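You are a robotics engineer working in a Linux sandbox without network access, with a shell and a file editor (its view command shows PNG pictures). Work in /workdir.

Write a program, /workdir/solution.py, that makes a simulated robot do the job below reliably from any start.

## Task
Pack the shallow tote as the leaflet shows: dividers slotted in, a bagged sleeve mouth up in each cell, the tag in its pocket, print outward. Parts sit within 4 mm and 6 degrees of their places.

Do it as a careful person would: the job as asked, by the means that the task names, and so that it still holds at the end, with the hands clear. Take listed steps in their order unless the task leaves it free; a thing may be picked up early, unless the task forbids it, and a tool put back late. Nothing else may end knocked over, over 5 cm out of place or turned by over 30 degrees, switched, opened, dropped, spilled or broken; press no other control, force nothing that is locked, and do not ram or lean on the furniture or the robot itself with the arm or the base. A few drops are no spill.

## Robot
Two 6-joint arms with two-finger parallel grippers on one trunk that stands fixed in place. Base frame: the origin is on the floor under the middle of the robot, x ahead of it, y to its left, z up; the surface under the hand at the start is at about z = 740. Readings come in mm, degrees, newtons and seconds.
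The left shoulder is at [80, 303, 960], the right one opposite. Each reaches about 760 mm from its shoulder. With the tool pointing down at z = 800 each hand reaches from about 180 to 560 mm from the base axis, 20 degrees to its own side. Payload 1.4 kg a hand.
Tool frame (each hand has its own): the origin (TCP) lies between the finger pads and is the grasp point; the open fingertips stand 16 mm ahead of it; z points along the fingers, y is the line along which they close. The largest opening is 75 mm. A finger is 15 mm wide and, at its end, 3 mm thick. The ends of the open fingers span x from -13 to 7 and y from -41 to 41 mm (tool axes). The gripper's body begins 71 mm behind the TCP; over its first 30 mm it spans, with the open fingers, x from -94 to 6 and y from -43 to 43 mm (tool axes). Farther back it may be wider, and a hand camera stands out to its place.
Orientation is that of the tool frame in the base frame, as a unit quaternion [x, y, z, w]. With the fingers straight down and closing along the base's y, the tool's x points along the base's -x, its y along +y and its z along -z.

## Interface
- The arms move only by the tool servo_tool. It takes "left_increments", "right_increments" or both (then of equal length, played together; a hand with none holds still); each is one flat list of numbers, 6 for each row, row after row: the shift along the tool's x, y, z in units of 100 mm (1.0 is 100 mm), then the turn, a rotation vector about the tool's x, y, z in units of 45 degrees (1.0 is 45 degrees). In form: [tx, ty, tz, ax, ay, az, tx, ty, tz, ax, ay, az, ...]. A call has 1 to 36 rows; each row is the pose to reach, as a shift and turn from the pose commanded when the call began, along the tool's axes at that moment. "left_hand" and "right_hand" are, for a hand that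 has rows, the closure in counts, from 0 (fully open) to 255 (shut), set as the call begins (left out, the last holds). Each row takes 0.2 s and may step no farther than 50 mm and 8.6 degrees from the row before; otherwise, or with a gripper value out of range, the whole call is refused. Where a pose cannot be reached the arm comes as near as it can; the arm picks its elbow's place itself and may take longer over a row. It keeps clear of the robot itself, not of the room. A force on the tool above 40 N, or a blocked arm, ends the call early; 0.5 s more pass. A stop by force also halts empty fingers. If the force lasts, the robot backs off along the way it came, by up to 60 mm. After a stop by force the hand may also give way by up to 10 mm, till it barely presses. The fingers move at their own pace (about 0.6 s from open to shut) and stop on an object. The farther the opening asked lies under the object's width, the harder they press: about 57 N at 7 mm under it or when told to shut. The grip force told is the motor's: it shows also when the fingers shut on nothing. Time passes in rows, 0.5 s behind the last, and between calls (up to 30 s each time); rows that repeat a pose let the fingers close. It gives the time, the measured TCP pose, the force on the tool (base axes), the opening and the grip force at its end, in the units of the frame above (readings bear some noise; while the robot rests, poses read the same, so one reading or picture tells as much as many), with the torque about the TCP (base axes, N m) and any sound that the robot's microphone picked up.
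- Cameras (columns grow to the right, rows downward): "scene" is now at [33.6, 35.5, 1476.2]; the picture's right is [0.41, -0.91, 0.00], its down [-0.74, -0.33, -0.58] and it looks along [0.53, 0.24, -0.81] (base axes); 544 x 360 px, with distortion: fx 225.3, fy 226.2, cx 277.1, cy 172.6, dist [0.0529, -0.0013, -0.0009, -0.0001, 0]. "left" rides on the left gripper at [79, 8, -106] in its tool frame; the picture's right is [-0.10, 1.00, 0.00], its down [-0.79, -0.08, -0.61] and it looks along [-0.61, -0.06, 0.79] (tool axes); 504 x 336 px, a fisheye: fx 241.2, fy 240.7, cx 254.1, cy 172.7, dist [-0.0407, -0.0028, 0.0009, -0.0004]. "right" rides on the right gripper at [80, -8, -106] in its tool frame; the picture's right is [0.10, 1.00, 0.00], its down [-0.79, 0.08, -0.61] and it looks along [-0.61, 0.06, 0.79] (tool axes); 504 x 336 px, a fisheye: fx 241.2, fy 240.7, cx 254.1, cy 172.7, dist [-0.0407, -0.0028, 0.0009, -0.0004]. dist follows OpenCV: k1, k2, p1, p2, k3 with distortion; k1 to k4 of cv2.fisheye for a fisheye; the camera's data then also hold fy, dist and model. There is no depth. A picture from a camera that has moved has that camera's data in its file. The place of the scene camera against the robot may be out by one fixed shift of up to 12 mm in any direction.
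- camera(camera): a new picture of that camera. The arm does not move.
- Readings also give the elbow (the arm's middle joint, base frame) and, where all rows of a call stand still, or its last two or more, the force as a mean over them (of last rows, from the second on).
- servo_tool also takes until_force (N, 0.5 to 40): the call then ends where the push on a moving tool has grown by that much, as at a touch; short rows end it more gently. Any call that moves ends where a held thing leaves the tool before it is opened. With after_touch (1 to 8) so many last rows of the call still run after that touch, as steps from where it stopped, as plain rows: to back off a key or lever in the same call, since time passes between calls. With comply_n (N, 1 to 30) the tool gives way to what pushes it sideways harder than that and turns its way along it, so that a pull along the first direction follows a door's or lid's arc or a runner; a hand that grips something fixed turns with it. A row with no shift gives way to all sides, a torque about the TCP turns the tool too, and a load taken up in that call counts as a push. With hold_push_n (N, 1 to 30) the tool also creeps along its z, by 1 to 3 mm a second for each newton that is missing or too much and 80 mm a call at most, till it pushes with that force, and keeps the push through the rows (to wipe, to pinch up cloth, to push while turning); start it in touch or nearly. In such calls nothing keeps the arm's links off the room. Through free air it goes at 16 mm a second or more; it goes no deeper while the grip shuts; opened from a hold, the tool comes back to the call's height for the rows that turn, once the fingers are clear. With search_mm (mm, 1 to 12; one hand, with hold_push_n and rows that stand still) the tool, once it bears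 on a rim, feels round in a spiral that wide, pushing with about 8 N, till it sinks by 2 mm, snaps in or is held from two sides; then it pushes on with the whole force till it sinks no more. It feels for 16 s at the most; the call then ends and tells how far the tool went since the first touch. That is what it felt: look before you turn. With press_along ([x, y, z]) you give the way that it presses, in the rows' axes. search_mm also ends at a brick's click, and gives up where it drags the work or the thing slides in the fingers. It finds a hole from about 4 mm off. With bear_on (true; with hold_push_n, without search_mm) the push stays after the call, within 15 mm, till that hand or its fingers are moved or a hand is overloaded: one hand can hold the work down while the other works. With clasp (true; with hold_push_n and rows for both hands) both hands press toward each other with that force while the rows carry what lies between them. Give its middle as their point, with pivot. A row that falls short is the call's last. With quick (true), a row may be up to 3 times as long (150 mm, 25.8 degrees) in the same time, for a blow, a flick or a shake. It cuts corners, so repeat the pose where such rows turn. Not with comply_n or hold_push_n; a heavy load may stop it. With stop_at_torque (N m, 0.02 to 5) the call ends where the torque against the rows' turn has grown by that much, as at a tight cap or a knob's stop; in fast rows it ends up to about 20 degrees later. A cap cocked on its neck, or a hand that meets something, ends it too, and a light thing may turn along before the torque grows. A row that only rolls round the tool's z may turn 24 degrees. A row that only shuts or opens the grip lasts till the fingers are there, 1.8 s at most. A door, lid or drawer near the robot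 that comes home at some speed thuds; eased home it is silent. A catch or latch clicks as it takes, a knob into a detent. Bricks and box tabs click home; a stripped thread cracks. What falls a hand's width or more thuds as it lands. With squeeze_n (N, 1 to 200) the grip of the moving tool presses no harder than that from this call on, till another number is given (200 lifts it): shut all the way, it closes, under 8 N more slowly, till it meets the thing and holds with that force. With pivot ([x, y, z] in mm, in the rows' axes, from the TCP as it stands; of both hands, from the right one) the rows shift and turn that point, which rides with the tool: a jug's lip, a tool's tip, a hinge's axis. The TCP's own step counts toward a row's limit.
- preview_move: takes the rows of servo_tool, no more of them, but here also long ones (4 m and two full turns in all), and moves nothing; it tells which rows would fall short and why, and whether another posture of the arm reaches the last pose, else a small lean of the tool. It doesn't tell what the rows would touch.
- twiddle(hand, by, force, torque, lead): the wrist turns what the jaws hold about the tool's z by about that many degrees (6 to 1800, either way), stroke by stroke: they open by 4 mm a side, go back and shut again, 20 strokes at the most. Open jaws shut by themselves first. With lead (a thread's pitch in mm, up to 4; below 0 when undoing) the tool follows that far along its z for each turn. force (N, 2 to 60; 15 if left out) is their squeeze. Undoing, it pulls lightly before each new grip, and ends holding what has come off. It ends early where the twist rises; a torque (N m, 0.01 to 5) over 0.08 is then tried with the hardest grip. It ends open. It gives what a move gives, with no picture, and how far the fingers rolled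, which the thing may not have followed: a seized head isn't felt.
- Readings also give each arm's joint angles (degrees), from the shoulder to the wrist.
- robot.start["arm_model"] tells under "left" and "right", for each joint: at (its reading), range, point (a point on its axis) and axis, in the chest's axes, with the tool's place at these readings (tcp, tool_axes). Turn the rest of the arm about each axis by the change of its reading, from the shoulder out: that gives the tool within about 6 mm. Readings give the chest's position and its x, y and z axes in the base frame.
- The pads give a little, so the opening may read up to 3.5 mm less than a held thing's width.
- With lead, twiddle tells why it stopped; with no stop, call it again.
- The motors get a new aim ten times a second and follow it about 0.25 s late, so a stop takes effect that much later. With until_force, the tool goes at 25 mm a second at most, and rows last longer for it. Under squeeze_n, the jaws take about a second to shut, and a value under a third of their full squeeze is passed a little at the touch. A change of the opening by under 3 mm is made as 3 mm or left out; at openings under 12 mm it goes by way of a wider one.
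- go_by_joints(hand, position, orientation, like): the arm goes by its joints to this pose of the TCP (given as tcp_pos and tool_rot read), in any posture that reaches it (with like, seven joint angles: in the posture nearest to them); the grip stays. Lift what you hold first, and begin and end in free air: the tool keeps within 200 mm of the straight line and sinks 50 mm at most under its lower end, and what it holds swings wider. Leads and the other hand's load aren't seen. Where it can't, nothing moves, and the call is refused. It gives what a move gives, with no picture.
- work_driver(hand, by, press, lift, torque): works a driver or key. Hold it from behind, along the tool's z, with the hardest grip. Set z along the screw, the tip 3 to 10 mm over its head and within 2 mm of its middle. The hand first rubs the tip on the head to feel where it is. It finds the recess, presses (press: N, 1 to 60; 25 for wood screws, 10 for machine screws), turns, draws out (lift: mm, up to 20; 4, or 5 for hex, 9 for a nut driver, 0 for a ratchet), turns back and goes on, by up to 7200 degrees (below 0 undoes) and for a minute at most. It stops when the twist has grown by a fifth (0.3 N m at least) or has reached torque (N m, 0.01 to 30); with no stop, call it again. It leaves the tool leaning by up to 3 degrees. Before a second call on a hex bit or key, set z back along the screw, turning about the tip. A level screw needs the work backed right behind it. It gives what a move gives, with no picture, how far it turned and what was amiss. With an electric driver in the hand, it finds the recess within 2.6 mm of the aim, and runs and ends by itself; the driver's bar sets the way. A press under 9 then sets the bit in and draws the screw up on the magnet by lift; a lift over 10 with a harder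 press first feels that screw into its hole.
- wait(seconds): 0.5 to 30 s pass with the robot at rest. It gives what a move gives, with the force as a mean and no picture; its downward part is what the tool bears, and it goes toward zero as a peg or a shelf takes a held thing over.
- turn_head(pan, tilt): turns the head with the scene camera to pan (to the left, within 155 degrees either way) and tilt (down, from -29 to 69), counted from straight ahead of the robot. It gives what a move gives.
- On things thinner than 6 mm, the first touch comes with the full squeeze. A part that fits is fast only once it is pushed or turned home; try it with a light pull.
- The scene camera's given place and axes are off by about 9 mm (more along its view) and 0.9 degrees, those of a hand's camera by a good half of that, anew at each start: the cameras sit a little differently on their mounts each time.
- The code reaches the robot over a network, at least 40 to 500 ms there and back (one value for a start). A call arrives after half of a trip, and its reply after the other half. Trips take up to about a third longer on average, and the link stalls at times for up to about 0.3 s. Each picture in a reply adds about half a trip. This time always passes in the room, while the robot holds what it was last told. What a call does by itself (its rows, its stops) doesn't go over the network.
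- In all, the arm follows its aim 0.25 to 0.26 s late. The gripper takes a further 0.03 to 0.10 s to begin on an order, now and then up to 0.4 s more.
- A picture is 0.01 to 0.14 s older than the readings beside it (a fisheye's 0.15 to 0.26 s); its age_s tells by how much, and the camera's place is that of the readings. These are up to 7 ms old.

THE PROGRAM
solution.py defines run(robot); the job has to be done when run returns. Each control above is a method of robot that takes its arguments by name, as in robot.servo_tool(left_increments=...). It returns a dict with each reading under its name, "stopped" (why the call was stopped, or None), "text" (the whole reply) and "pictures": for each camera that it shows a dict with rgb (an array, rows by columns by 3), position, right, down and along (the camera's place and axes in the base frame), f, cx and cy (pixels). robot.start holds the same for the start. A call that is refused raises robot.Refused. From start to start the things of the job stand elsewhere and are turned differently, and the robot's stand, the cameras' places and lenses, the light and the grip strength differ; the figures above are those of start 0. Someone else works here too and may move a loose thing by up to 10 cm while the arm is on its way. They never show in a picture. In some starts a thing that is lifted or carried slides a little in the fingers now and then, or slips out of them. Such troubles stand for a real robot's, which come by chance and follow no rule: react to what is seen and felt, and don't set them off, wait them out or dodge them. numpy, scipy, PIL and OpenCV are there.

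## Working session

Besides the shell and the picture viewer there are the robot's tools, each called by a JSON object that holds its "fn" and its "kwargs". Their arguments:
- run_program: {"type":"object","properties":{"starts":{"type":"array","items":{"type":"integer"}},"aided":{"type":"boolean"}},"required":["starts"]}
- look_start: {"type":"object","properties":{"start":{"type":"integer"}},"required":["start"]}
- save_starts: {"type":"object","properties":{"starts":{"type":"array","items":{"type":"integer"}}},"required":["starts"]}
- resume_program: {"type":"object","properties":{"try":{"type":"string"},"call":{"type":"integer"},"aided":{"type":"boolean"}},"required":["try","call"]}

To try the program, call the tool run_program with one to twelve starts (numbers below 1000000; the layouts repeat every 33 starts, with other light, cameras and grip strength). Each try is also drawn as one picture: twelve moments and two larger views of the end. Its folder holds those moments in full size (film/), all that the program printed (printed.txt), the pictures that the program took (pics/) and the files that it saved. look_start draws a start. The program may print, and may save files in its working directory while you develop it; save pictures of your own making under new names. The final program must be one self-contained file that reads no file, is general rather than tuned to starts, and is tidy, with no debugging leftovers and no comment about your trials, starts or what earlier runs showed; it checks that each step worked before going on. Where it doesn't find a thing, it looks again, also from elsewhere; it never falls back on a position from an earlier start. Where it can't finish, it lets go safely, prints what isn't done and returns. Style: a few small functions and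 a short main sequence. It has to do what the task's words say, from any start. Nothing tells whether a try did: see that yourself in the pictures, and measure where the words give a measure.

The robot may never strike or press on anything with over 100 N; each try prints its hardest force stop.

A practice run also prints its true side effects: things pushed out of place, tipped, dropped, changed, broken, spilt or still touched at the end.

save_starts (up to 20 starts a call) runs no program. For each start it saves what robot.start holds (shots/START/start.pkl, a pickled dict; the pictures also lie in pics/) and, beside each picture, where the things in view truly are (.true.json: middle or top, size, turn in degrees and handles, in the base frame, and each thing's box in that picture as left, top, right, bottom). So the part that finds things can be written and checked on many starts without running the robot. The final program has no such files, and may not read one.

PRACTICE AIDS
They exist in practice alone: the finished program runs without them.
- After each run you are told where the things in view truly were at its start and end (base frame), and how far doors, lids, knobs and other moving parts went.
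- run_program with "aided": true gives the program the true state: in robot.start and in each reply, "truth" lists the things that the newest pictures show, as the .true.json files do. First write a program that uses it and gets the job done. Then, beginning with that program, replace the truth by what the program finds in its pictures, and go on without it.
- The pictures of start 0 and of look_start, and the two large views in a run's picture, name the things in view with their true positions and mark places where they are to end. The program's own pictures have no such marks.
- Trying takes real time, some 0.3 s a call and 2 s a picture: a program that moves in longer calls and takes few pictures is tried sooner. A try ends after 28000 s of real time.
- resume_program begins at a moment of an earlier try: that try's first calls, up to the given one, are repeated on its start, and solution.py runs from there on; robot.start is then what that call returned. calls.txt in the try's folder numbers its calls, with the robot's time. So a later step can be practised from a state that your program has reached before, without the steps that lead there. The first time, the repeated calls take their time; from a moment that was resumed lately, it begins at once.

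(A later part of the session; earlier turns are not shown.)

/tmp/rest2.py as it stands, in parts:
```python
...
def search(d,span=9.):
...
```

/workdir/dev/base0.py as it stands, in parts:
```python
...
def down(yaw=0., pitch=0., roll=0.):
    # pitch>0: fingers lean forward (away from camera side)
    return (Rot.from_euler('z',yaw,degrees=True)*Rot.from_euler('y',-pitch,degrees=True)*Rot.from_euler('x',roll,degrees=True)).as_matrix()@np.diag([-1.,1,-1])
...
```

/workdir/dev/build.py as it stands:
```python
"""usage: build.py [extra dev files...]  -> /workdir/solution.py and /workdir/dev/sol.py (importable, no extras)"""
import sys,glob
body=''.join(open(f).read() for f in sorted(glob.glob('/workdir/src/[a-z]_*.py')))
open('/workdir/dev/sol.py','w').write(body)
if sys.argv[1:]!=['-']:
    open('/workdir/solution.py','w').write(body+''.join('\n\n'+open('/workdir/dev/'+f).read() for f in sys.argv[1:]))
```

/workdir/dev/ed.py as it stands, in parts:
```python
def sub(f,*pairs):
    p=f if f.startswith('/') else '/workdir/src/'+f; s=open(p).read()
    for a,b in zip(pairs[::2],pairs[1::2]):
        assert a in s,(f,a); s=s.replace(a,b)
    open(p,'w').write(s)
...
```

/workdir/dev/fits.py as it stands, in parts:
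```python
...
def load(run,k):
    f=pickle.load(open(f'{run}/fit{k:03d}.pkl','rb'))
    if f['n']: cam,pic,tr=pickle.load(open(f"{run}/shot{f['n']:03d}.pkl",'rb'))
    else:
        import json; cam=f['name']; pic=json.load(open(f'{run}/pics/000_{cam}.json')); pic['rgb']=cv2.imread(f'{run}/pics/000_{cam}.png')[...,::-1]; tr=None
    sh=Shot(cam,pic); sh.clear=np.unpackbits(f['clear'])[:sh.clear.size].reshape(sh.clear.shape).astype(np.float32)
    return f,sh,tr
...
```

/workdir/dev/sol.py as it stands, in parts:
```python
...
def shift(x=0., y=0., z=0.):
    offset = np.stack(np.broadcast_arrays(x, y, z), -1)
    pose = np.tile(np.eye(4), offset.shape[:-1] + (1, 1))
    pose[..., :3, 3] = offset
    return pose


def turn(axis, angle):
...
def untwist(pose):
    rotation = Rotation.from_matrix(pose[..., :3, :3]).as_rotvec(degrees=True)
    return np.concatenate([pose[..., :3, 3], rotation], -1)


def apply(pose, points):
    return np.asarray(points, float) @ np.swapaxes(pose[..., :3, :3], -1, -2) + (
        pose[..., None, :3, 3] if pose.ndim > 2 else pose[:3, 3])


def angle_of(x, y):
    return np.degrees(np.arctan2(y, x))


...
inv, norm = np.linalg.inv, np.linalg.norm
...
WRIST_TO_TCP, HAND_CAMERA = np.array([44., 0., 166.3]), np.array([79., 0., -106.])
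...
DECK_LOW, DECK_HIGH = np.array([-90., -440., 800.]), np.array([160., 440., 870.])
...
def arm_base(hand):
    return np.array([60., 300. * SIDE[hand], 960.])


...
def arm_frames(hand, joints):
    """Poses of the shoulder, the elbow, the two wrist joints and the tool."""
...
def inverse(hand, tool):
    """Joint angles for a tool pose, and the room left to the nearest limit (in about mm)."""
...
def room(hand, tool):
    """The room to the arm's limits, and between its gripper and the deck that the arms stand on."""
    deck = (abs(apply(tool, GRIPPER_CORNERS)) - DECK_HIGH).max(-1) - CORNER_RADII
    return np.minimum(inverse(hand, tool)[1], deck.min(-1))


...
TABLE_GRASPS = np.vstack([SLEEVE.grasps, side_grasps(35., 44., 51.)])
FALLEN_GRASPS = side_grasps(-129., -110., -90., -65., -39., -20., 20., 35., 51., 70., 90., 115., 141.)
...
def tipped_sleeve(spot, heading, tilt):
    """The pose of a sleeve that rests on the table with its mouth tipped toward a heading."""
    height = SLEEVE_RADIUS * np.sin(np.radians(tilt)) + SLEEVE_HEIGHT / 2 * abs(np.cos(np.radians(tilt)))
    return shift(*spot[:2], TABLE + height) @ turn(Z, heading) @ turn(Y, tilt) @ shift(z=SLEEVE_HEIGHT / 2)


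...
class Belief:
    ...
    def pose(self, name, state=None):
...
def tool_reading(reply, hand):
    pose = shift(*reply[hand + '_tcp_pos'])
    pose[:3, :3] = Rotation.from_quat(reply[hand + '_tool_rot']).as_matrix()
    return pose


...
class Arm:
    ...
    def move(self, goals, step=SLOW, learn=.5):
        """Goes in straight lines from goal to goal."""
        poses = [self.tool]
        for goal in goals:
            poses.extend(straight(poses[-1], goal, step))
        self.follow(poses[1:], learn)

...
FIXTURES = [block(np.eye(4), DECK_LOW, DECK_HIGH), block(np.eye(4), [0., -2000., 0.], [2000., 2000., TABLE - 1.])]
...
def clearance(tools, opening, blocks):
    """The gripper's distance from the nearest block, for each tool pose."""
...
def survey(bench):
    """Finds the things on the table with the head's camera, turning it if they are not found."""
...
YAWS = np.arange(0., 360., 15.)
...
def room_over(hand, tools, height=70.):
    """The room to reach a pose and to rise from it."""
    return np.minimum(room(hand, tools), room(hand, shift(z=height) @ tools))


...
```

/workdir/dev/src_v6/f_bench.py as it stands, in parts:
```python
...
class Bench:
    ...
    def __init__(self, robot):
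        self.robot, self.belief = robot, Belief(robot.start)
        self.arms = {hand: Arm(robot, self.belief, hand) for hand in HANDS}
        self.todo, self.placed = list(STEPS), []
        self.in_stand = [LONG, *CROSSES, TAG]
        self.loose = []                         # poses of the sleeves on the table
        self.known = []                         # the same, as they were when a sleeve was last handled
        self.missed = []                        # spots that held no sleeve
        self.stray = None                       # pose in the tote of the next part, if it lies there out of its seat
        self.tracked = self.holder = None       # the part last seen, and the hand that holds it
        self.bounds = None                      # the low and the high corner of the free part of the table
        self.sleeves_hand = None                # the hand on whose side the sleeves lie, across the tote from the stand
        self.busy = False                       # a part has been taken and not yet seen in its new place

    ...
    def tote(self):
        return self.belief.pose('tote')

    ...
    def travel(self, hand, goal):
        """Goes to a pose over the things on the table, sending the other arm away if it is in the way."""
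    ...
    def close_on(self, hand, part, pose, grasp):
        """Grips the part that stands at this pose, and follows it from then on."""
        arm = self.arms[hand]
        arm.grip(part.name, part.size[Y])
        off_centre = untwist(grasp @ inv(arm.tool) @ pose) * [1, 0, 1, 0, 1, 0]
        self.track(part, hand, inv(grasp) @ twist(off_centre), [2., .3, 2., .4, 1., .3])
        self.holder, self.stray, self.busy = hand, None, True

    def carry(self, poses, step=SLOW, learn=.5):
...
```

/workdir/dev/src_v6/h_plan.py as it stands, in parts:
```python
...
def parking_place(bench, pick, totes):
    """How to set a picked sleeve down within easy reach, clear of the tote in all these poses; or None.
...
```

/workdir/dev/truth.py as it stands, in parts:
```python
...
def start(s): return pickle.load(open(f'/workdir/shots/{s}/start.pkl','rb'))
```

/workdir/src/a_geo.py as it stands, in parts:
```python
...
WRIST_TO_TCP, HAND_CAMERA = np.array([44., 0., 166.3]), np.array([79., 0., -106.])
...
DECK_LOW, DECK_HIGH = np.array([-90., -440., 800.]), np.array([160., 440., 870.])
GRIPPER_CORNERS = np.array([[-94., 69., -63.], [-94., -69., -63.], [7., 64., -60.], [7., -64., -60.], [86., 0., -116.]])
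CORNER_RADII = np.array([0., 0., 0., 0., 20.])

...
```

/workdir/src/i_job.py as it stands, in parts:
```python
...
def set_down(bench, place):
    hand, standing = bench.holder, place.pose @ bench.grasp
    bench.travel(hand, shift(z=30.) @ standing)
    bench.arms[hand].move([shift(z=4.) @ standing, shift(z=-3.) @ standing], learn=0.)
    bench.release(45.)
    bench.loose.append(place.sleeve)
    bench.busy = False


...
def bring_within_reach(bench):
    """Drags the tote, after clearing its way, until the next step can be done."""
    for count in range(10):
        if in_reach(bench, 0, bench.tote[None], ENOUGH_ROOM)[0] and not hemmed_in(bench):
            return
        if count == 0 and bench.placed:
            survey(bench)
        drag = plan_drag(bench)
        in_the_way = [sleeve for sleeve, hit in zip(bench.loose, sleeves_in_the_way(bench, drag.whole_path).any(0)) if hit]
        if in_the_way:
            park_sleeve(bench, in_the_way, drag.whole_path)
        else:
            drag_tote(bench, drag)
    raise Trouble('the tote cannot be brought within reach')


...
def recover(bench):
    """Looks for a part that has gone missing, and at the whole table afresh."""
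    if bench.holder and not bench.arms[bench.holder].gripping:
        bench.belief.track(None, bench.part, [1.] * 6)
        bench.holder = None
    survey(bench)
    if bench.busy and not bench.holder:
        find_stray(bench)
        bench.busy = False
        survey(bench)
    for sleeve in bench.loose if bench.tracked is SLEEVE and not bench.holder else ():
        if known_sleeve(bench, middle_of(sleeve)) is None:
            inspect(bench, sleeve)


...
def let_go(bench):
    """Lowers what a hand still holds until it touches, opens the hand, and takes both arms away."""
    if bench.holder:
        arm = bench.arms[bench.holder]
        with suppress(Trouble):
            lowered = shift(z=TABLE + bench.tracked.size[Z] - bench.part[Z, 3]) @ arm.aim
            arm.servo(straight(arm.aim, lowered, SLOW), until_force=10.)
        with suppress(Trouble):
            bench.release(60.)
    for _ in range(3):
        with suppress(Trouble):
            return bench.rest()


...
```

```bash
cd /workdir; cat dev/probe.py | head -60; cat dev/tip.py; python dev/build.py - ; cat > /tmp/g.py <<'E'
import sys; sys.path.insert(0,'dev')
from sol import *
np.set_printoptions(precision=0, suppress=True, linewidth=200)
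for spot,tcp in (((314,155),[314,155,767]),((318,43),[318,43,766])):
  print(spot)
  for gi,g in enumerate(list(FALLEN_GRASPS)+list(TABLE_GRASPS)):
    for tilt in (0,90):
      for dh in ((90,-90) if tilt else (0,)):
        h=angle_of(*np.array(spot)-arm_base('right')[:2])+dh
        poses=tipped_sleeve(spot,h,tilt)@turn(Z,YAWS); tools=poses@g
        reach=room_over('right',tools,60.)
        roll=abs(inverse('right',tools)[0][:,-1])
        merit=np.minimum(reach,40)-.1*roll-100*abs(tools[:,Z,Y]); merit[reach<12]=-1e9
        merit[clearance(tools,70.,FIXTURES)<2.5]=-1e9
        k=merit.argmax()
        if merit[k]>-1e8 and abs(tools[k,2,3]-3-tcp[2])<2.5:
            j,r=inverse('right',tools[k]); fr=arm_frames('right',j)
            print(gi,tilt,dh,'tcp',tools[k,:3,3],'z',(tools[k,:3,2]*100),'j',j,'room',reach[k].round(),'elbow',fr[1][:3,3],'wrist',fr[2][:3,3],'flange',fr[3][:3,3], 'cam',apply(tools[k],HAND_CAMERA))
E
python /tmp/g.py
```

```text
import pickle
def run(robot):
    out=[]; start=tool_reading(robot.start,'right')
    for y in (10.,-150.):
      for x in (200.,230.,260.):
        for h in np.arange(-30.,181.,30.):
            top=shift(x,y,960.)@downward(h)
            if inverse('right',top)[1]<5 or inverse('right',shift(z=-190.)@top)[1]<5: continue
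            poses=np.array([shift(z=-d)@top for d in np.arange(0.,191.,10.)])
            rows=untwist(inv(start)@poses)/np.repeat([100.,45.],3)
            try: r=robot.preview_move(right_increments=rows.ravel().tolist())
            except robot.Refused as e: r={'text':str(e)}
            out.append((x,y,h,{k:v for k,v in r.items() if k!='pictures'}))
    pickle.dump(out,open('probe.pkl','wb'))
def _tip(bench, sleeve, leans, tilt, far=380.):
    picks=[sleeve_pick(bench,h,g,sleeve) for h in HANDS for g in side_grasps(*leans)]
    for pick in sorted(filter(None,picks),key=lambda p:-p.merit):
        spots = grid(*map(np.arange, bench.bounds[0] + 55., bench.bounds[1] - [20., 55.], (15., 15.)))
        awkward = np.maximum(abs(norm(spots - arm_base(pick.hand)[:2], axis=1) - far) - 60., 0.)
        others = np.array([pose[:2, 3] for pose in bench.loose if pose is not pick.sleeve] + [[0., 0.]])
        free = np.minimum(norm(spots[:, None] - others, axis=-1).min(1) - 30., np.minimum(gap_to(bench.tote, TOTE_HALF, spots), gap_to(bench.belief.pose('stand'), STAND_HALF, spots)))
        merit = 8. * np.minimum(free, 60.) - 10. * awkward - .3*norm(spots - pick.pose[:2, 3], axis=1)
        for spot in spots[np.argsort(-merit)][:60]:
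            for heading in angle_of(*spot - arm_base(pick.hand)[:2]) + _rng.permutation(np.arange(0., 360., 30.)):
                place=sleeve_pick(bench,pick.hand,pick.grasp,tipped_sleeve(spot,heading,tilt))
                if place:
                    take_sleeve(bench,pick); set_down(bench,place); return place.sleeve
    raise Trouble('cannot tip')
def _spoil(bench):
    global _rng
    _rng=np.random.default_rng(int(abs(bench.belief['tote'][0])*10)); bad=[]
    for k,s in enumerate(sorted(bench.loose,key=lambda p:abs(norm(p[:2,3]-arm_base('left')[:2])-380))[:2]):
        s=next(p for p in bench.loose if norm(p-s)<30)
        s=_tip(bench,s,(51.,-39.),90.,380. if k==0 else _rng.uniform(300,520))
        if k==0:
            try: s=_tip(bench,s,(141.,-129.,130.,-140.),180.)
            except Trouble as t: print(t)
        bad.append(s); print('spoilt',middle_of(s).round(),round(np.degrees(np.arccos(s[2,2]))))
    bench.known=[p for p in bench.loose if is_upright(p)]
def _right(bench):
    for _ in range(6):
        bad=[p for p in bench.loose if not is_upright(p)]
        if not bad: return
        park_sleeve(bench,bad,bench.tote[None])
def run(robot):
    robot=_Proxy(robot); bench=Bench(robot); calibrate(bench); persist(bench,survey)
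    try:
        try: _spoil(bench)
        except Trouble as t: print('spoiling:',t)
        recover(bench); persist(bench,_right)
    except Trouble as t: print('trouble',t)
    bench.rest(); print('end',[(t['centre'],t['tilt']) for t in robot.camera(camera='scene')['truth'] if t['tilt']>3 and 'sleeve' in t['name']])
(314, 155)
0 90 90 tcp [328. 145. 770.] z [-45.  48. -75.] j [ 43.  77.  45.  58.  41. -67.] room 17.0 elbow [ 262. -110. 1020.] wrist [436.  55. 942.] flange [437.  55. 868.] cam [316. 113. 897.]
1 90 90 tcp [322. 149. 770.] z [-18.  38. -91.] j [ 48.  62.  67.  41.  23. -77.] room 48.0 elbow [ 228. -111. 1085.] wrist [381.  59. 979.] flange [390.  69. 906.] cam [272. 139. 892.]
1 90 -90 tcp [305. 158. 770.] z [ 42.   5. -91.] j [ 73.  62.  67.  41. -23.  77.] room 13.0 elbow [ 132.  -58. 1085.] wrist [198. 162. 979.] flange [201. 174. 906.] cam [322. 111. 892.]
2 90 90 tcp [313. 154. 770.] z [ 13.  23. -97.] j [ 56.  54.  76.  35.   1. -85.] room 44.0 elbow [ 192. -107. 1115.] wrist [ 320.   79. 1002.] flange [331.  95. 930.] cam [231. 168. 872.]
2 90 -90 tcp [313. 154. 770.] z [ 13.  23. -97.] j [66. 54. 76. 35. -1. 85.] room 31.0 elbow [ 155.  -86. 1115.] wrist [ 246.  120. 1002.] flange [254. 138. 930.] cam [369.  91. 872.]
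3 90 -90 tcp [324. 148. 770.] z [-25.  41. -88.] j [56. 54. 75. 38. 26. 95.] room 56.0 elbow [ 192. -107. 1115.] wrist [ 320.   81. 1006.] flange [329.  95. 933.] cam [417.  77. 830.]
4 0 0 tcp [318. 151. 772.] z [-45.  44. -78.] j [ 45.  72.  54.  55.  39. -89.] room 29.0 elbow [ 253. -109. 1042.] wrist [419.  55. 948.] flange [418.  54. 874.] cam [322. 147. 904.]
4 90 -90 tcp [328. 145. 770.] z [-60.  52. -61.] j [ 47.  67.  56.  59.  53. 112.] room 14.0 elbow [ 240. -107. 1062.] wrist [401.  67. 978.] flange [399.  64. 904.] cam [443.  80. 775.]
5 0 0 tcp [318. 151. 772.] z [-25.  24. -94.] j [ 49.  67.  55.  57.  20. -94.] room 26.0 elbow [ 231. -101. 1064.] wrist [388.  81. 987.] flange [389.  82. 913.] cam [291. 177. 899.]
6 0 0 tcp [311. 150. 772.] z [ 17.  30. -94.] j [61. 56. 69. 35.  0. -0.] room 48.0 elbow [ 177.  -91. 1106.] wrist [ 291.  114. 1013.] flange [304. 136. 943.] cam [257.  53. 845.]
7 0 0 tcp [311. 150. 772.] z [ 28.  50. -82.] j [61. 46. 94.  5.  0.  0.] room 64.0 elbow [ 162. -117. 1143.] wrist [261.  61. 994.] flange [282.  98. 933.] cam [250.  40. 814.]
8 0 0 tcp [311. 150. 772.] z [ 38.  68. -63.] j [ 61.  43. 113. -26.   0.   0.] room 61.0 elbow [ 157. -127. 1154.] wrist [234.  11. 957.] flange [262.  61. 911.] cam [247.  34. 777.]
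8 90 -90 tcp [328. 145. 770.] z [-45.  48. -75.] j [ 43.  77.  45.  58.  41. -67.] room 17.0 elbow [ 262. -110. 1020.] wrist [436.  55. 942.] flange [437.  55. 868.] cam [316. 113. 897.]
9 90 90 tcp [305. 158. 770.] z [ 42.   5. -91.] j [ 73.  62.  67.  41. -23.  77.] room 13.0 elbow [ 132.  -58. 1085.] wrist [198. 162. 979.] flange [201. 174. 906.] cam [322. 111. 892.]
9 90 -90 tcp [322. 149. 770.] z [-18.  38. -91.] j [ 48.  62.  67.  41.  23. -77.] room 48.0 elbow [ 228. -111. 1085.] wrist [381.  59. 979.] flange [390.  69. 906.] cam [272. 139. 892.]
10 90 90 tcp [313. 154. 770.] z [ 13.  23. -97.] j [66. 54. 76. 35. -1. 85.] room 31.0 elbow [ 155.  -86. 1115.] wrist [ 246.  120. 1002.] flange [254. 138. 930.] cam [369.  91. 872.]
10 90 -90 tcp [313. 154. 770.] z [ 13.  23. -97.] j [ 56.  54.  76.  35.   1. -85.] room 44.0 elbow [ 192. -107. 1115.] wrist [ 320.   79. 1002.] flange [331.  95. 930.] cam [231. 168. 872.]
11 90 90 tcp [324. 148. 770.] z [-25.  41. -88.] j [56. 54. 75. 38. 26. 95.] room 56.0 elbow [ 192. -107. 1115.] wrist [ 320.   81. 1006.] flange [329.  95. 933.] cam [417.  77. 830.]
12 90 90 tcp [328. 145. 770.] z [-60.  52. -61.] j [ 47.  67.  56.  59.  53. 112.] room 14.0 elbow [ 240. -107. 1062.] wrist [401.  67. 978.] flange [399.  64. 904.] cam [443.  80. 775.]
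13 0 0 tcp [314. 155. 772.] z [ 28.  -7. -96.] j [ 71.  66.  54.  58. -17.  95.] room 24.0 elbow [ 146.  -53. 1066.] wrist [225. 175. 992.] flange [226. 177. 918.] cam [357. 144. 896.]
14 0 0 tcp [314. 155. 772.] z [  -0.    0. -100.] j [ 66.  68.  47.  65.   0. 100.] room 12.0 elbow [ 169.  -60. 1061.] wrist [ 271.  166. 1012.] flange [271. 166. 938.] cam [391. 136. 878.]
16 0 0 tcp [314. 155. 772.] z [ 14.  26. -96.] j [61. 61. 59. 43.  0. -0.] room 30.0 elbow [ 183.  -81. 1087.] wrist [ 300.  130. 1015.] flange [311. 149. 944.] cam [262.  62. 850.]
17 0 0 tcp [314. 155. 772.] z [ 21.  37. -91.] j [61. 53. 76. 26. -0.  0.] room 64.0 elbow [ 173.  -97. 1117.] wrist [ 284.  101. 1008.] flange [299. 128. 941.] cam [257.  53. 835.]
18 0 0 tcp [311. 150. 772.] z [ 28.  50. -82.] j [61. 46. 94.  5.  0.  0.] room 64.0 elbow [ 162. -117. 1143.] wrist [261.  61. 994.] flange [282.  98. 933.] cam [250.  40. 814.]
19 0 0 tcp [311. 150. 772.] z [ 34.  61. -72.] j [ 61.  43. 105. -12.  -0.  -0.] room 62.0 elbow [ 158. -125. 1153.] wrist [245.  32. 975.] flange [270.  77. 922.] cam [247.  36. 793.]
20 0 0 tcp [311. 150. 772.] z [ 38.  68. -63.] j [ 61.  43. 113. -26.   0.   0.] room 61.0 elbow [ 157. -127. 1154.] wrist [234.  11. 957.] flange [262.  61. 911.] cam [247.  34. 777.]
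20 90 -90 tcp [328. 145. 770.] z [-45.  48. -75.] j [ 43.  77.  45.  58.  41. -67.] room 17.0 elbow [ 262. -110. 1020.] wrist [436.  55. 942.] flange [437.  55. 868.] cam [316. 113. 897.]
(318, 43)
0 90 90 tcp [332.  33. 770.] z [-50.  38. -78.] j [ 33.  65.  69.  61.  36. -65.] room 48.0 elbow [ 277. -158. 1071.] wrist [459. -40. 943.] flange [443. -51. 872.] cam [336.  30. 902.]
0 90 -90 tcp [304.  53. 770.] z [ 50. -38. -78.] j [ 73.  65.  69.  61. -36.  65.] room 13.0 elbow [ 136.  -52. 1071.] wrist [199. 156. 943.] flange [193. 137. 872.] cam [300.  56. 902.]
1 90 90 tcp [326.  37. 770.] z [-27.  21. -94.] j [ 39.  54.  81.  50.  19. -75.] room 71.0 elbow [ 241. -153. 1116.] wrist [409. -18. 985.] flange [404. -22. 911.] cam [295.  60. 897.]
1 90 -90 tcp [310.  49. 770.] z [ 27. -21. -94.] j [ 67.  54.  81.  50. -19.  75.] room 21.0 elbow [ 151.  -85. 1116.] wrist [234. 114. 985.] flange [232. 108. 911.] cam [341.  26. 897.]
2 90 90 tcp [318.  43. 770.] z [   0.    0. -100.] j [ 47.  47.  87.  46.  -0. -84.] room 69.0 elbow [ 206. -143. 1139.] wrist [ 353.   17. 1010.] flange [353.  17. 936.] cam [255.  90. 876.]
2 90 -90 tcp [318.  43. 770.] z [  -0.   -0. -100.] j [59. 47. 87. 46.  0. 84.] room 41.0 elbow [ 171. -116. 1139.] wrist [ 283.   69. 1010.] flange [283.  69. 936.] cam [381.  -4. 876.]
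3 90 90 tcp [309.  50. 770.] z [ 34. -25. -91.] j [ 59.  48.  86.  49. -25. -96.] room 27.0 elbow [ 172. -116. 1138.] wrist [ 286.   71. 1013.] flange [284.  68. 939.] cam [216. 120. 833.]
3 90 -90 tcp [327.  36. 770.] z [-34.  25. -91.] j [47. 48. 86. 49. 25. 96.] room 55.0 elbow [ 206. -141. 1138.] wrist [ 354.   20. 1013.] flange [352.  18. 939.] cam [420. -34. 833.]
7 90 90 tcp [304.  53. 770.] z [ 65. -49. -57.] j [ 76.  78.  54.  77. -49.  54.] room 14.0 elbow [ 129.  -30. 1014.] wrist [184. 185. 894.] flange [175. 150. 829.] cam [271.  78. 896.]
7 90 -90 tcp [332.  33. 770.] z [-65.  49. -57.] j [ 30.  78.  54.  77.  49. -54.] room 14.0 elbow [ 300. -159. 1014.] wrist [491. -46. 894.] flange [461. -64. 829.] cam [365.   8. 896.]
8 90 90 tcp [304.  53. 770.] z [ 50. -38. -78.] j [ 73.  65.  69.  61. -36.  65.] room 13.0 elbow [ 136.  -52. 1071.] wrist [199. 156. 943.] flange [193. 137. 872.] cam [300.  56. 902.]
8 90 -90 tcp [332.  33. 770.] z [-50.  38. -78.] j [ 33.  65.  69.  61.  36. -65.] room 48.0 elbow [ 277. -158. 1071.] wrist [459. -40. 943.] flange [443. -51. 872.] cam [336.  30. 902.]
9 90 90 tcp [310.  49. 770.] z [ 27. -21. -94.] j [ 67.  54.  81.  50. -19.  75.] room 21.0 elbow [ 151.  -85. 1116.] wrist [234. 114. 985.] flange [232. 108. 911.] cam [341.  26. 897.]
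9 90 -90 tcp [326.  37. 770.] z [-27.  21. -94.] j [ 39.  54.  81.  50.  19. -75.] room 71.0 elbow [ 241. -153. 1116.] wrist [409. -18. 985.] flange [404. -22. 911.] cam [295.  60. 897.]
10 90 90 tcp [318.  43. 770.] z [  -0.    0. -100.] j [59. 47. 87. 46.  0. 84.] room 41.0 elbow [ 171. -116. 1139.] wrist [ 283.   69. 1010.] flange [283.  69. 936.] cam [381.  -4. 876.]
10 90 -90 tcp [318.  43. 770.] z [   0.   -0. -100.] j [ 47.  47.  87.  46.  -0. -84.] room 69.0 elbow [ 206. -143. 1139.] wrist [ 353.   17. 1010.] flange [353.  17. 936.] cam [255.  90. 876.]
11 90 90 tcp [327.  36. 770.] z [-34.  25. -91.] j [47. 48. 86. 49. 25. 96.] room 55.0 elbow [ 206. -141. 1138.] wrist [ 354.   20. 1013.] flange [352.  18. 939.] cam [420. -34. 833.]
11 90 -90 tcp [309.  50. 770.] z [ 34. -25. -91.] j [ 59.  48.  86.  49. -25. -96.] room 27.0 elbow [ 172. -116. 1138.] wrist [ 286.   71. 1013.] flange [284.  68. 939.] cam [216. 120. 833.]
18 90 90 tcp [304.  53. 770.] z [ 65. -49. -57.] j [ 76.  78.  54.  77. -49.  54.] room 14.0 elbow [ 129.  -30. 1014.] wrist [184. 185. 894.] flange [175. 150. 829.] cam [271.  78. 896.]
18 90 -90 tcp [332.  33. 770.] z [-65.  49. -57.] j [ 30.  78.  54.  77.  49. -54.] room 14.0 elbow [ 300. -159. 1014.] wrist [491. -46. 894.] flange [461. -64. 829.] cam [365.   8. 896.]
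19 90 90 tcp [304.  53. 770.] z [ 57. -43. -69.] j [ 74.  70.  64.  67. -42.  61.] room 15.0 elbow [ 132.  -42. 1049.] wrist [191. 169. 923.] flange [184. 144. 854.] cam [287.  66. 900.]
19 90 -90 tcp [332.  33. 770.] z [-57.  43. -69.] j [ 32.  70.  64.  67.  42. -61.] room 35.0 elbow [ 288. -159. 1049.] wrist [474. -44. 923.] flange [452. -58. 854.] cam [349.  20. 900.]
20 90 90 tcp [304.  53. 770.] z [ 50. -38. -78.] j [ 73.  65.  69.  61. -36.  65.] room 13.0 elbow [ 136.  -52. 1071.] wrist [199. 156. 943.] flange [193. 137. 872.] cam [300.  56. 902.]
20 90 -90 tcp [332.  33. 770.] z [-50.  38. -78.] j [ 33.  65.  69.  61.  36. -65.] room 48.0 elbow [ 277. -158. 1071.] wrist [459. -40. 943.] flange [443. -51. 872.] cam [336.  30. 902.]
```

```bash
cd /workdir; cat dev/build.py; cat > dev/probe2.py <<'E'
def run(robot):
    np.set_printoptions(precision=1, suppress=True, linewidth=200)
    r=robot.start; start=tool_reading(r,'right')
    print(start, r['right_joint angles'], r['right_elbow'], room('right',start), inverse('right',start))
    def first_bad(poses):
        rows=untwist(inv(start)@poses)/np.repeat([100.,45.],3)
        try: t=robot.preview_move(right_increments=rows.ravel().tolist())['text']
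        except robot.Refused as e: t=str(e)
        return t[:260].replace('\n',' ')
    for dx in (0.,15.,30.,45.,60.):
        poses=np.array([shift(dx,0,-d)@start for d in np.arange(0.,41.,8.)])
        print(dx, room('right',poses), first_bad(poses))
    for dh in (-40.,-20.,20.):
        poses=np.array([shift(0,0,-d)@start@turn(Z,dh) for d in np.arange(0.,41.,8.)])
        print('h',dh, room('right',poses), first_bad(poses))
E
python dev/build.py probe2.py; sed -n 15,20p runs/029_start16/calls.txt
```

```text
"""usage: build.py [extra dev files...]  -> /workdir/solution.py and /workdir/dev/sol.py (importable, no extras)"""
import sys,glob
body=''.join(open(f).read() for f in sorted(glob.glob('/workdir/src/[a-z]_*.py')))
open('/workdir/dev/sol.py','w').write(body)
if sys.argv[1:]!=['-']:
    open('/workdir/solution.py','w').write(body+''.join('\n\n'+open('/workdir/dev/'+f).read() for f in sys.argv[1:]))
15 36.3 s servo_tool
16 37.8 s servo_tool
17 44.6 s servo_tool
18 46.0 s servo_tool
19 53.8 s servo_tool
20 57.4 s servo_tool
```

{"fn": "resume_program", "kwargs": {"try": "029_start16", "call": 17, "aided": true}}

```text
start 16: the program ran to its end; ended at 45 s after 8 calls; force stops 0; side effects: cell sleeve1 is still touched; picture: runs/033_start16/film.png
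truly, at the start (base frame, mm): shallow blue tote middle [539.0, -44.0, 770.0], turned -6.0 degrees; long divider middle [456.0, -271.0, 768.0], turned 12.0 degrees; cross divider middle [515.0, -307.0, 768.0], turned 12.0 degrees; cross divider middle [525.0, -354.0, 768.0], turned 12.0 degrees; cross divider middle [535.0, -401.0, 768.0], turned 12.0 degrees; green tote tag middle [365.0, -399.0, 783.0], turned -78.0 degrees; small bagged sleeve middle [459.0, 260.0, 755.0], turned 89.0 degrees; small bagged sleeve middle [402.0, 175.0, 755.0], turned -23.0 degrees; small bagged sleeve middle [340.0, 271.0, 755.0], turned 47.0 degrees; small bagged sleeve middle [380.0, 361.0, 755.0], turned 69.0 degrees; small bagged sleeve middle [665.0, 198.0, 755.0], turned 76.0 degrees; small bagged sleeve middle [381.0, 459.0, 755.0], turned 98.0 degrees; small bagged sleeve middle [493.0, 348.0, 755.0], turned -114.0 degrees; small bagged sleeve middle [629.0, 411.0, 755.0], turned -93.0 degrees; divider stand middle [468.0, -342.0, 753.0], turned -78.0 degrees
truly, at the end (base frame, mm): shallow blue tote middle [539.0, -44.0, 770.0], turned -6.0 degrees; long divider middle [456.0, -271.0, 768.0], turned 12.0 degrees; cross divider middle [515.0, -307.0, 768.0], turned 12.0 degrees; cross divider middle [525.0, -354.0, 768.0], turned 12.0 degrees; cross divider middle [535.0, -401.0, 768.0], turned 12.0 degrees; green tote tag middle [365.0, -399.0, 783.0], turned -78.0 degrees; small bagged sleeve middle [459.0, 260.0, 755.0], turned 89.0 degrees; small bagged sleeve middle [336.0, 33.0, 789.0], turned 81.0 degrees; small bagged sleeve middle [340.0, 271.0, 755.0], turned 47.0 degrees; small bagged sleeve middle [380.0, 361.0, 755.0], turned 69.0 degrees; small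 bagged sleeve middle [665.0, 198.0, 755.0], turned 76.0 degrees; small bagged sleeve middle [381.0, 459.0, 755.0], turned 98.0 degrees; small bagged sleeve middle [493.0, 348.0, 755.0], turned -114.0 degrees; small bagged sleeve middle [629.0, 411.0, 755.0], turned -93.0 degrees; divider stand middle [468.0, -342.0, 753.0], turned -78.0 degrees
[[  0.8  -0.2   0.6 311.3]
 [ -0.2  -1.   -0.1  40.8]
 [  0.6  -0.   -0.8 799.3]
 [  0.    0.    0.    1. ]] [72.1, 41.3, 0.0, 108.1, 23.0, 126.6, -98.9] [120.0, -115.1, 1157.8] 27.53298477710223 (array([ 72.1,  41.3, 108.1,  22.9, -36.6,  99. ]), np.float64(47.53289491935874))
0.0 [27.5 27.5 27.5 27.5 27.5 27.5] right hand would fall short: row 5, 6 (row 5: the arm would meet the robot's body; short by 9.0 mm and 0.0 degrees; no clear posture reaches the last pose from here; it does with the tool turned by [-6.0, 12.0, -6.0] degrees about the base axes)
15.0 [41. 41. 41. 41. 41. 41.] every row is in reach
30.0 [34.7 34.7 34.7 34.7 34.7 34.7] every row is in reach
45.0 [28.6 28.6 28.6 28.6 28.6 28.6] every row is in reach
60.0 [22.8 22.8 22.8 22.8 22.8 22.8] every row is in reach
h -40.0 [-58.3 -58.3 -58.3 -58.3 -58.3 -58.3] right hand would fall short: row 1, 2, 3, 4, 5, 6 (row 1: joint 6 at its end (1 is at the shoulder); short by 1.0 mm and 22.0 degrees; no clear posture reaches the last pose from here)
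h -20.0 [-4.4 -4.4 -4.4 -4.4 -4.4 -4.4] right hand would fall short: row 2, 3, 4, 5, 6 (row 2: joint 6 at its end (1 is at the shoulder); short by 6.0 mm and 2.0 degrees; no clear posture reaches the last pose from here; it does with the tool turned by [-9.0, 9.0, -8.0] degrees about the base axes)
h 20.0 [20.4 20.4 20.4 20.4 20.4 20.4] right hand would fall short: row 6 (row 6: the arm would meet the robot's body; short by 8.0 mm and 0.0 degrees; no clear posture reaches the last pose from here; it does with the tool turned by [-10.0, 7.0, -9.0] degrees about the base axes)
```

```bash
cd /workdir; cat > dev/probe2.py <<'E'
import pickle, re
def run(robot):
    rng=np.random.default_rng(0); out=[]; start=tool_reading(robot.start,'right')
    while len(out)<260:
        y=rng.uniform(-330,160); z=rng.choice([765.,790.,830.])
        R=turn(Z,rng.uniform(-60,100))@turn(Y,180.-rng.uniform(0,55))@turn(Z,rng.uniform(-180,180))
        poses=np.array([shift(x,y,z)@R for x in np.arange(400.,190.,-7.)])
        ok=np.minimum.accumulate(inverse('right',poses)[1])>5
        poses=poses[ok]
        if len(poses)<8 or room('right',poses)[0]<30 or room('right',poses)[-1]>45: continue
        rows=untwist(inv(start)@poses)/np.repeat([100.,45.],3)
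        try: t=robot.preview_move(right_increments=rows.ravel().tolist())['text']
        except robot.Refused as e: t='refused '+str(e)
        out.append((poses,t))
    pickle.dump(out,open('probe.pkl','wb'))
E
python dev/build.py probe2.py
```

```text
(no output)
```

{"fn": "run_program", "kwargs": {"starts": [16]}}

```text
start 16: the program ran to its end; ended at 21 s after 260 calls; force stops 0; side effects: none; picture: runs/034_start16/film.png
truly, at the start (base frame, mm): shallow blue tote middle [539.0, -44.0, 770.0], turned -6.0 degrees; long divider middle [456.0, -271.0, 768.0], turned 12.0 degrees; cross divider middle [515.0, -307.0, 768.0], turned 12.0 degrees; cross divider middle [525.0, -354.0, 768.0], turned 12.0 degrees; cross divider middle [535.0, -401.0, 768.0], turned 12.0 degrees; green tote tag middle [365.0, -399.0, 783.0], turned -78.0 degrees; small bagged sleeve middle [459.0, 260.0, 755.0], turned 89.0 degrees; small bagged sleeve middle [402.0, 175.0, 755.0], turned -23.0 degrees; small bagged sleeve middle [340.0, 271.0, 755.0], turned 47.0 degrees; small bagged sleeve middle [380.0, 361.0, 755.0], turned 69.0 degrees; small bagged sleeve middle [665.0, 198.0, 755.0], turned 76.0 degrees; small bagged sleeve middle [381.0, 459.0, 755.0], turned 98.0 degrees; small bagged sleeve middle [493.0, 348.0, 755.0], turned -114.0 degrees; small bagged sleeve middle [629.0, 411.0, 755.0], turned -93.0 degrees; divider stand middle [468.0, -342.0, 753.0], turned -78.0 degrees
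truly, at the end (base frame, mm): shallow blue tote middle [539.0, -44.0, 770.0], turned -6.0 degrees; long divider middle [456.0, -271.0, 768.0], turned 12.0 degrees; cross divider middle [515.0, -307.0, 768.0], turned 12.0 degrees; cross divider middle [525.0, -354.0, 768.0], turned 12.0 degrees; cross divider middle [535.0, -401.0, 768.0], turned 12.0 degrees; green tote tag middle [365.0, -399.0, 783.0], turned -78.0 degrees; small bagged sleeve middle [459.0, 260.0, 755.0], turned 89.0 degrees; small bagged sleeve middle [402.0, 175.0, 755.0], turned -23.0 degrees; small bagged sleeve middle [340.0, 271.0, 755.0], turned 47.0 degrees; small bagged sleeve middle [380.0, 361.0, 755.0], turned 69.0 degrees; small bagged sleeve middle [665.0, 198.0, 755.0], turned 76.0 degrees; small bagged sleeve middle [381.0, 459.0, 755.0], turned 98.0 degrees; small bagged sleeve middle [493.0, 348.0, 755.0], turned -114.0 degrees; small bagged sleeve middle [629.0, 411.0, 755.0], turned -93.0 degrees; divider stand middle [468.0, -342.0, 753.0], turned -78.0 degrees
```

```bash
cd /workdir; cat > /tmp/g.py <<'E'
import sys,pickle,re; sys.path.insert(0,'dev')
from sol import *
np.set_printoptions(precision=0, suppress=True, linewidth=200)
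out=pickle.load(open('runs/034_start16/probe.pkl','rb'))
bad=[];good=[]
for poses,t in out:
    m=re.search(r'\(row (\d+): ([^;]*);',t)
    if not m: good+=list(poses); continue
    k=int(m.group(1))-1
    if 'body' not in m.group(2) or k==0: continue
    bad.append(poses[k]); good+=list(poses[:k])
bad=np.array(bad); good=np.array(good); print(len(bad),len(good))
r=room('right',bad); print('room at first bad', np.sort(r))
for p in bad[r>6]:
    j,_=inverse('right',p); fr=arm_frames('right',j)
    print(room('right',p).round(),p[:3,3],'z',p[:3,2]*100,'x',p[:3,0]*100,'j',j,'el',fr[1][:3,3],'wr',fr[2][:3,3],'fl',fr[3][:3,3])
def deck(tool,pts,rad): return ((abs(apply(tool,pts))-DECK_HIGH).max(-1)-rad).min(-1)
print('good with room<12', (room('right',good)<12).mean())
for pts,rad in (([[-44,0,-166.]],35),([[-44,0,-166.]],45),([[-44,0,-166.],[-50,0,-115]],45),([[-44,0,-166.],[-50,0,-115]],50),([[-44,0,-150.]],50),([[-44,0,-140.]],50),([[-44,0,-140.]],55)):
    rb=np.minimum(r,deck(bad,pts,rad)); rg=np.minimum(room('right',good),deck(good,pts,rad))
    print(pts,rad,np.sort(rb)[-8:],(rg<12).mean().round(3))
E
python /tmp/g.py
```

```text
150 5241
room at first bad [-39. -26. -23. -20. -20. -20. -19. -19. -19. -19. -18. -18. -17. -17. -17. -17. -16. -15. -15. -14. -14. -13. -13. -13. -13. -12. -11. -11. -10. -10. -10. -10.  -9.  -9.  -9.  -9.  -9.  -9.  -9.
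  -9.  -8.  -8.  -8.  -8.  -8.  -8.  -8.  -8.  -8.  -8.  -8.  -8.  -7.  -7.  -7.  -7.  -7.  -7.  -7.  -7.  -7.  -7.  -6.  -6.  -6.  -6.  -6.  -6.  -6.  -6.  -6.  -6.  -6.  -6.  -6.  -6.  -6.  -6.
  -5.  -5.  -5.  -5.  -5.  -5.  -5.  -5.  -5.  -5.  -5.  -5.  -5.  -5.  -4.  -4.  -4.  -4.  -3.  -3.  -3.  -3.  -3.  -3.  -2.  -2.  -2.  -2.  -1.  -1.  -1.  -1.  -1.  -1.   0.   0.   0.   1.   1.
   1.   1.   1.   1.   1.   1.   2.   2.   2.   3.   4.   4.   6.   7.   8.   8.   9.  10.  10.  13.  13.  16.  16.  16.  18.  18.  19.  23.  45.  60.  60.  63.  66.]
23.0 [204. -92. 830.] z [  0.  34. -94.] x [-44. -84. -30.] j [ 49.   2. 139.  24.  13.  13.] el [  79. -278. 1224.] wr [ 210. -126. 1071.] fl [ 223. -111. 1000.]
45.0 [330.  56. 765.] z [ 69. -28. -67.] x [ 44. -56.  70.] j [ 72.  64.  79.  42. -48.  63.] el [ 138.  -55. 1077.] wr [197. 132. 919.] fl [195. 126. 845.]
13.0 [239.  93. 830.] z [  7.  47. -88.] x [ 74. -62. -26.] j [ 69.  24. 115.  13.   6.  67.] el [ 107. -180. 1201.] wr [ 182.   11. 1054.] fl [194.  43. 988.]
18.0 [232.  21. 830.] z [   6.    4. -100.] x [ 63. -78.   0.] j [ 69.  29. 104.  44.  -2.  60.] el [ 113. -162. 1191.] wr [ 193.   44. 1070.] fl [195.  48. 996.]
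10.0 [232. -75. 830.] z [ 11. -15. -98.] x [ 82. -54.  17.] j [ 67.  18. 122.  45.  -9.  79.] el [ 101. -206. 1211.] wr [ 180.  -20. 1059.] fl [178. -27. 986.]
13.0 [302. 100. 765.] z [ 55.  41. -73.] x [ 77. -58.  26.] j [ 72.  44. 119. -21. -24.  85.] el [ 123. -107. 1150.] wr [162.  15. 933.] fl [176.  58. 874.]
9.0 [ 211. -120.  830.] z [ 29.  17. -94.] x [-64. -70. -32.] j [ 54.  -4. 145.  21.  -8.  -7.] el [  60. -299. 1223.] wr [ 178. -136. 1071.] fl [ 192. -118. 1001.]
7.0 [211.  14. 830.] z [  8.  22. -97.] x [-53.  84.  15.] j [  56.   13.  131.   24.    3. -115.] el [ 104. -235. 1218.] wr [ 212.  -73. 1057.] fl [221. -60. 985.]
10.0 [ 218. -243.  830.] z [ 23. -18. -96.] x [-97. -13. -20.] j [ 30. -10. 149.  34. -16. -23.] el [  39. -312. 1220.] wr [ 216. -211. 1072.] fl [ 223. -207.  998.]
16.0 [211. -25. 830.] z [   6.    3. -100.] x [-15. -99.  -4.] j [ 65.  24. 111.  42.  -2.  17.] el [ 114. -185. 1202.] wr [ 206.   10. 1072.] fl [207.  14. 998.]
8.0 [ 197. -290.  790.] z [   0.   -0. -100.] x [-96.  28.  -0.] j [ -1.  -1. 155.  26.  -0. -16.] el [  77. -300. 1224.] wr [ 238. -302. 1030.] fl [ 239. -302.  956.]
8.0 [204. -60. 830.] z [ 37. -19. -91.] x [-73.  54. -41.] j [  65.   11.  129.   42.  -25. -101.] el [  89. -238. 1220.] wr [ 175.  -51. 1073.] fl [174. -53. 999.]
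60.0 [323.  50. 765.] z [ 75. -15. -64.] x [  5. -96.  29.] j [ 72.  57.  89.  26. -50.  32.] el [ 135.  -69. 1102.] wr [192. 108. 932.] fl [195. 117. 858.]
63.0 [344. 109. 765.] z [ 79. -18. -59.] x [ 48. -41.  77.] j [ 74.  69.  71.  35. -54.  79.] el [ 134.  -44. 1054.] wr [190. 150. 902.] fl [191. 156. 828.]
16.0 [211. -97. 830.] z [  3.  21. -98.] x [ -6. -98. -21.] j [ 55.   4. 135.  29.   6.  31.] el [  83. -267. 1223.] wr [ 201. -101. 1074.] fl [ 209.  -89. 1002.]
60.0 [344.  29. 765.] z [ 75. -24. -61.] x [ 53. -32.  78.] j [ 71.  58.  96.  24. -52.  84.] el [ 141.  -71. 1101.] wr [195.  81. 906.] fl [195.  83. 832.]
18.0 [ 225. -113.  830.] z [   3.    0. -100.] x [ 36. -93.   1.] j [ 58.  10. 130.  39.  -1.  53.] el [  95. -245. 1220.] wr [ 204.  -74. 1070.] fl [204. -72. 996.]
66.0 [344.  88. 765.] z [ 81.   3. -59.] x [ 40. -76.  52.] j [ 72.  58.  96.   2. -50.  71.] el [ 134.  -68. 1100.] wr [183.  88. 908.] fl [192. 117. 840.]
19.0 [204. -38. 830.] z [  6.  10. -99.] x [-52. -85. -12.] j [ 61.  18. 118.  37.  -0.  -2.] el [ 110. -210. 1211.] wr [ 212.  -25. 1074.] fl [ 217.  -18. 1000.]
16.0 [218. -52. 830.] z [ -9.  53. -84.] x [ 59. -65. -47.] j [ 52.  -0. 145.  12.  23.  71.] el [  71. -286. 1224.] wr [ 188. -135. 1059.] fl [ 206. -112.  991.]
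good with room<12 0.14710933028048082
[[-44, 0, -166.0]] 35 [13. 16. 16. 16. 18. 18. 19. 23.] 0.156
[[-44, 0, -166.0]] 45 [13. 16. 16. 16. 18. 18. 19. 23.] 0.165
[[-44, 0, -166.0], [-50, 0, -115]] 45 [13. 16. 16. 16. 18. 18. 19. 23.] 0.166
[[-44, 0, -166.0], [-50, 0, -115]] 50 [13. 16. 16. 16. 18. 18. 19. 23.] 0.171
[[-44, 0, -150.0]] 50 [13. 16. 16. 16. 18. 18. 19. 23.] 0.164
[[-44, 0, -140.0]] 50 [13. 16. 16. 16. 18. 18. 19. 23.] 0.16
[[-44, 0, -140.0]] 55 [13. 16. 16. 16. 18. 18. 19. 23.] 0.166
```

```bash
cd /workdir; cat dev/ed.py; python - <<'E'
import sys; sys.path.insert(0,'dev')
from ed import *
sub('a_geo',"""GRIPPER_CORNERS = np.array([[-94., 69., -63.], [-94., -69., -63.], [7., 64., -60.], [7., -64., -60.], [86., 0., -116.]])
CORNER_RADII = np.array([0., 0., 0., 0., 20.])""",
"""GRIPPER_CORNERS = np.array([[-94., 69., -63.], [-94., -69., -63.], [7., 64., -60.], [7., -64., -60.], [86., 0., -116.], -WRIST_TO_TCP])
CORNER_RADII = np.array([0., 0., 0., 0., 20., 40.])""")
E
git -C /workdir status 2>/dev/null | head -1; grep -n "GRIPPER_CORNERS =" -A1 src/a_geo.py
```

```text
def sub(f,*pairs):
    p=f if f.startswith('/') else '/workdir/src/'+f; s=open(p).read()
    for a,b in zip(pairs[::2],pairs[1::2]):
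        assert a in s,(f,a); s=s.replace(a,b)
    open(p,'w').write(s)
def between(f,a,b,new):
    p=f if f.startswith('/') else '/workdir/src/'+f; s=open(p).read(); i=s.index(a); j=s.index(b,i+1) if b else len(s)
    open(p,'w').write(s[:i]+new+s[j:])
106:GRIPPER_CORNERS = np.array([[-94., 69., -63.], [-94., -69., -63.], [7., 64., -60.], [7., -64., -60.], [86., 0., -116.]])
107-CORNER_RADII = np.array([0., 0., 0., 0., 20.])Traceback (most recent call last):
  File "<stdin>", line 3, in <module>
  File "/workdir/dev/ed.py", line 2, in sub
    p=f if f.startswith('/') else '/workdir/src/'+f; s=open(p).read()
                                                       ~~~~^^^
FileNotFoundError: [Errno 2] No such file or directory: '/workdir/src/a_geo'
```

```bash
cd /workdir; python - <<'E'
import sys; sys.path.insert(0,'dev')
from ed import *
sub('a_geo.py',"""GRIPPER_CORNERS = np.array([[-94., 69., -63.], [-94., -69., -63.], [7., 64., -60.], [7., -64., -60.], [86., 0., -116.]])
CORNER_RADII = np.array([0., 0., 0., 0., 20.])""",
"""GRIPPER_CORNERS = np.array([[-94., 69., -63.], [-94., -69., -63.], [7., 64., -60.], [7., -64., -60.], [86., 0., -116.], -WRIST_TO_TCP])
CORNER_RADII = np.array([0., 0., 0., 0., 20., 40.])""")
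sub('f_bench.py',"""        self.missed = []                        # spots that held no sleeve
""","""        self.missed = []                        # spots where no sleeve was found, or none could be set down
""",
"""        self.bounds = None     ""","""        self.taken_at = None                    # where the tool was when it gripped the held part
        self.errand = None                      # the place on the table that the held sleeve is bound for, if any
        self.bounds = None     """,
"""        self.holder, self.stray, self.busy = hand, None, True
""","""        self.holder, self.taken_at, self.errand, self.stray, self.busy = hand, arm.tool, None, None, True
""")
sub('h_plan.py',"""if pose is not pick.sleeve] + [[0., 0.]])""","""if pose is not pick.sleeve] + bench.missed + [[0., 0.]])""")
sub('i_job.py',"""    hand, standing = bench.holder, place.pose @ bench.grasp
    bench.travel(hand, shift(z=30.) @ standing)
""","""    hand, standing, bench.errand = bench.holder, place.pose @ bench.grasp, place
    bench.travel(hand, shift(z=30.) @ standing)
""",
'''    """Looks for a part that has gone missing, and at the whole table afresh."""''',
'''    """Looks at the whole table afresh and for a part that has gone missing. A sleeve that was being moved is set down."""''',
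"""    survey(bench)
    if bench.busy and not bench.holder:
""","""    survey(bench)
    if bench.holder and bench.errand:
        bench.missed.append(bench.errand.pose[:2, 3])
        set_down(bench, parking_place(bench, bench.errand, bench.tote[None]) or bench.errand)
    if bench.busy and not bench.holder:
""",
'''    """Lowers what a hand still holds until it touches, opens the hand, and takes both arms away."""
    if bench.holder:
        arm = bench.arms[bench.holder]
        with suppress(Trouble):
''','''    """Sets what a hand still holds down where it was taken, opens the hand, and takes both arms away."""
    if bench.holder:
        arm = bench.arms[bench.holder]
        with suppress(Trouble):
            bench.travel(arm.hand, shift(z=50.) @ bench.taken_at)
            arm.move([shift(z=5.) @ bench.taken_at], learn=0.)
        with suppress(Trouble):
''')
E
grep -n "missed" src/*.py; cat dev/simplan.py | head -50
```

```text
src/f_bench.py:94:        self.missed = []                        # spots where no sleeve was found, or none could be set down
src/g_survey.py:128:        return spot[2] * (1. + 2. * near_known) / (1. + sum(norm(spot[:2] - missed) < 25. for missed in bench.missed))
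src/g_survey.py:163:        return bench.missed.append(spot[:2])
src/h_plan.py:115:    others = np.array([pose[:2, 3] for pose in bench.loose if pose is not pick.sleeve] + bench.missed + [[0., 0.]])
src/i_job.py:126:        bench.missed.append(pick.pose[:2, 3])
src/i_job.py:261:        bench.missed.append(bench.errand.pose[:2, 3])
"""Offline walk through the planner. usage: simplan.py first last [perturb seed]"""
import sys,time; sys.path.insert(0,'/workdir/dev')
import sol; from sol import *
import truth; from data import L
np.set_printoptions(precision=0,suppress=True,linewidth=200)
import pickle; BACKS=pickle.load(open("/workdir/dev/backs.pkl","rb"))
class R: pass
OUT=[]
def make(s,rng=None):
    r=R(); r.start=truth.start(s); b=Bench(r); l=L[s]
    b.belief.reset('tote',l['tote'],[1,1,1]); b.belief.reset('stand',l['stand'],[1,1,1]); b.loose=[upright_sleeve(p) for p in l['sleeves']]
    c=apply(b.tote,outline(TOTE_HALF))[:,0]; near=min(c.min(),apply(b.belief.pose('stand'),outline(STAND_HALF))[:,0].min(),min(p[0,3] for p in b.loose)-24)
    b.sleeves_hand='left' if l['stand'][1]<l['tote'][1] else 'right'; ys=[p[1,3] for p in b.loose]+list(apply(b.belief.pose('stand'),outline(STAND_HALF))[:,1]); mid=(min(ys)+max(ys))/2
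    b.bounds=np.array([[max([f for f in (140,185,232,280,330) if f<near+4]),mid-560],[max(c.max(),BACKS[s]-25),mid+560]])
    if rng is not None:
        for _ in range(200):
            t=np.array(l['tote'])+rng.uniform(-1,1,3)*[70,70,12]; T=on_table(t)
            if standing_room(b,T).min()>-12 and gap_to(T,TOTE_HALF,np.array(b.loose)[:,:2,3]).min()>30: b.belief.reset('tote',t,[1,1,1]); break
    return b
def park(b,spots,totes):
  for spot in spots:
    for pick in table_picks(b,spot):
        place=parking_place(b,pick,totes)
        if place:
            b.loose=[p for p in b.loose if p is not spot]+[place.sleeve]; return f'P{pick.hand[0]}{np.degrees(np.arccos(-pick.grasp[0,0])):.0f}'
  raise Trouble('no parking '+' '.join(OUT)+str([(p[:2,3].round(),len(table_picks(b,p))) for p in spots]))
def walk(b,rng):
    out=OUT; out.clear()
    when=rng.integers(0,26) if sys.argv[3:] else -1
    while b.todo:
        if len(b.placed)==when:
            for _ in range(200):
                t=b.belief['tote']+rng.uniform(-1,1,3)*[70,70,12]; T=on_table(t)
                if standing_room(b,T).min()>-12 and (not b.loose or gap_to(T,TOTE_HALF,np.array(b.loose)[:,:2,3]).min()>30): b.belief.reset('tote',t,[1,1,1]); out.append('!'); break
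        for k in range(12):
            if in_reach(b,0,b.tote[None],ENOUGH_ROOM)[0] and not hemmed_in(b): break
            d=plan_drag(b); hit=sleeves_in_the_way(b,d.whole_path).any(0)
            if hit.any(): out.append(park(b,[p for p,h in zip(b.loose,hit) if h],d.whole_path))
            else:
                e=d.totes[-1]; t=np.r_[e[:2,3],angle_of(*e[:2,0])]; old=b.belief['tote']; b.belief.reset('tote',t+rng.normal(size=3)*[3,3,1.5],[1,1,1])
                out.append(f'D{d.hand[0]}{len(d.totes)}({t[0]-old[0]:.0f},{t[1]-old[1]:.0f},{wrap(t[2]-old[2]):.0f})')
        else: raise Trouble('drag loop '+' '.join(out))
        if b.todo[0].part is SLEEVE:
            p=direct_pick(b)
            if not p:
                out.append('R'+park(b,next_sleeves(b),b.tote[None])); p=direct_pick(b)
                if not p: raise Trouble('no pick '+' '.join(out))
            b.loose=[q for q in b.loose if q is not p.sleeve]; out.append('s' if p.hand=='left' else 'S')
        else: out.append('f' if ranked_ways(b)[0].hand=='right' else 'F')
        st=b.todo.pop(0); b.placed.append(st); b.in_stand=[p for p in b.in_stand if p is not st.part]
```

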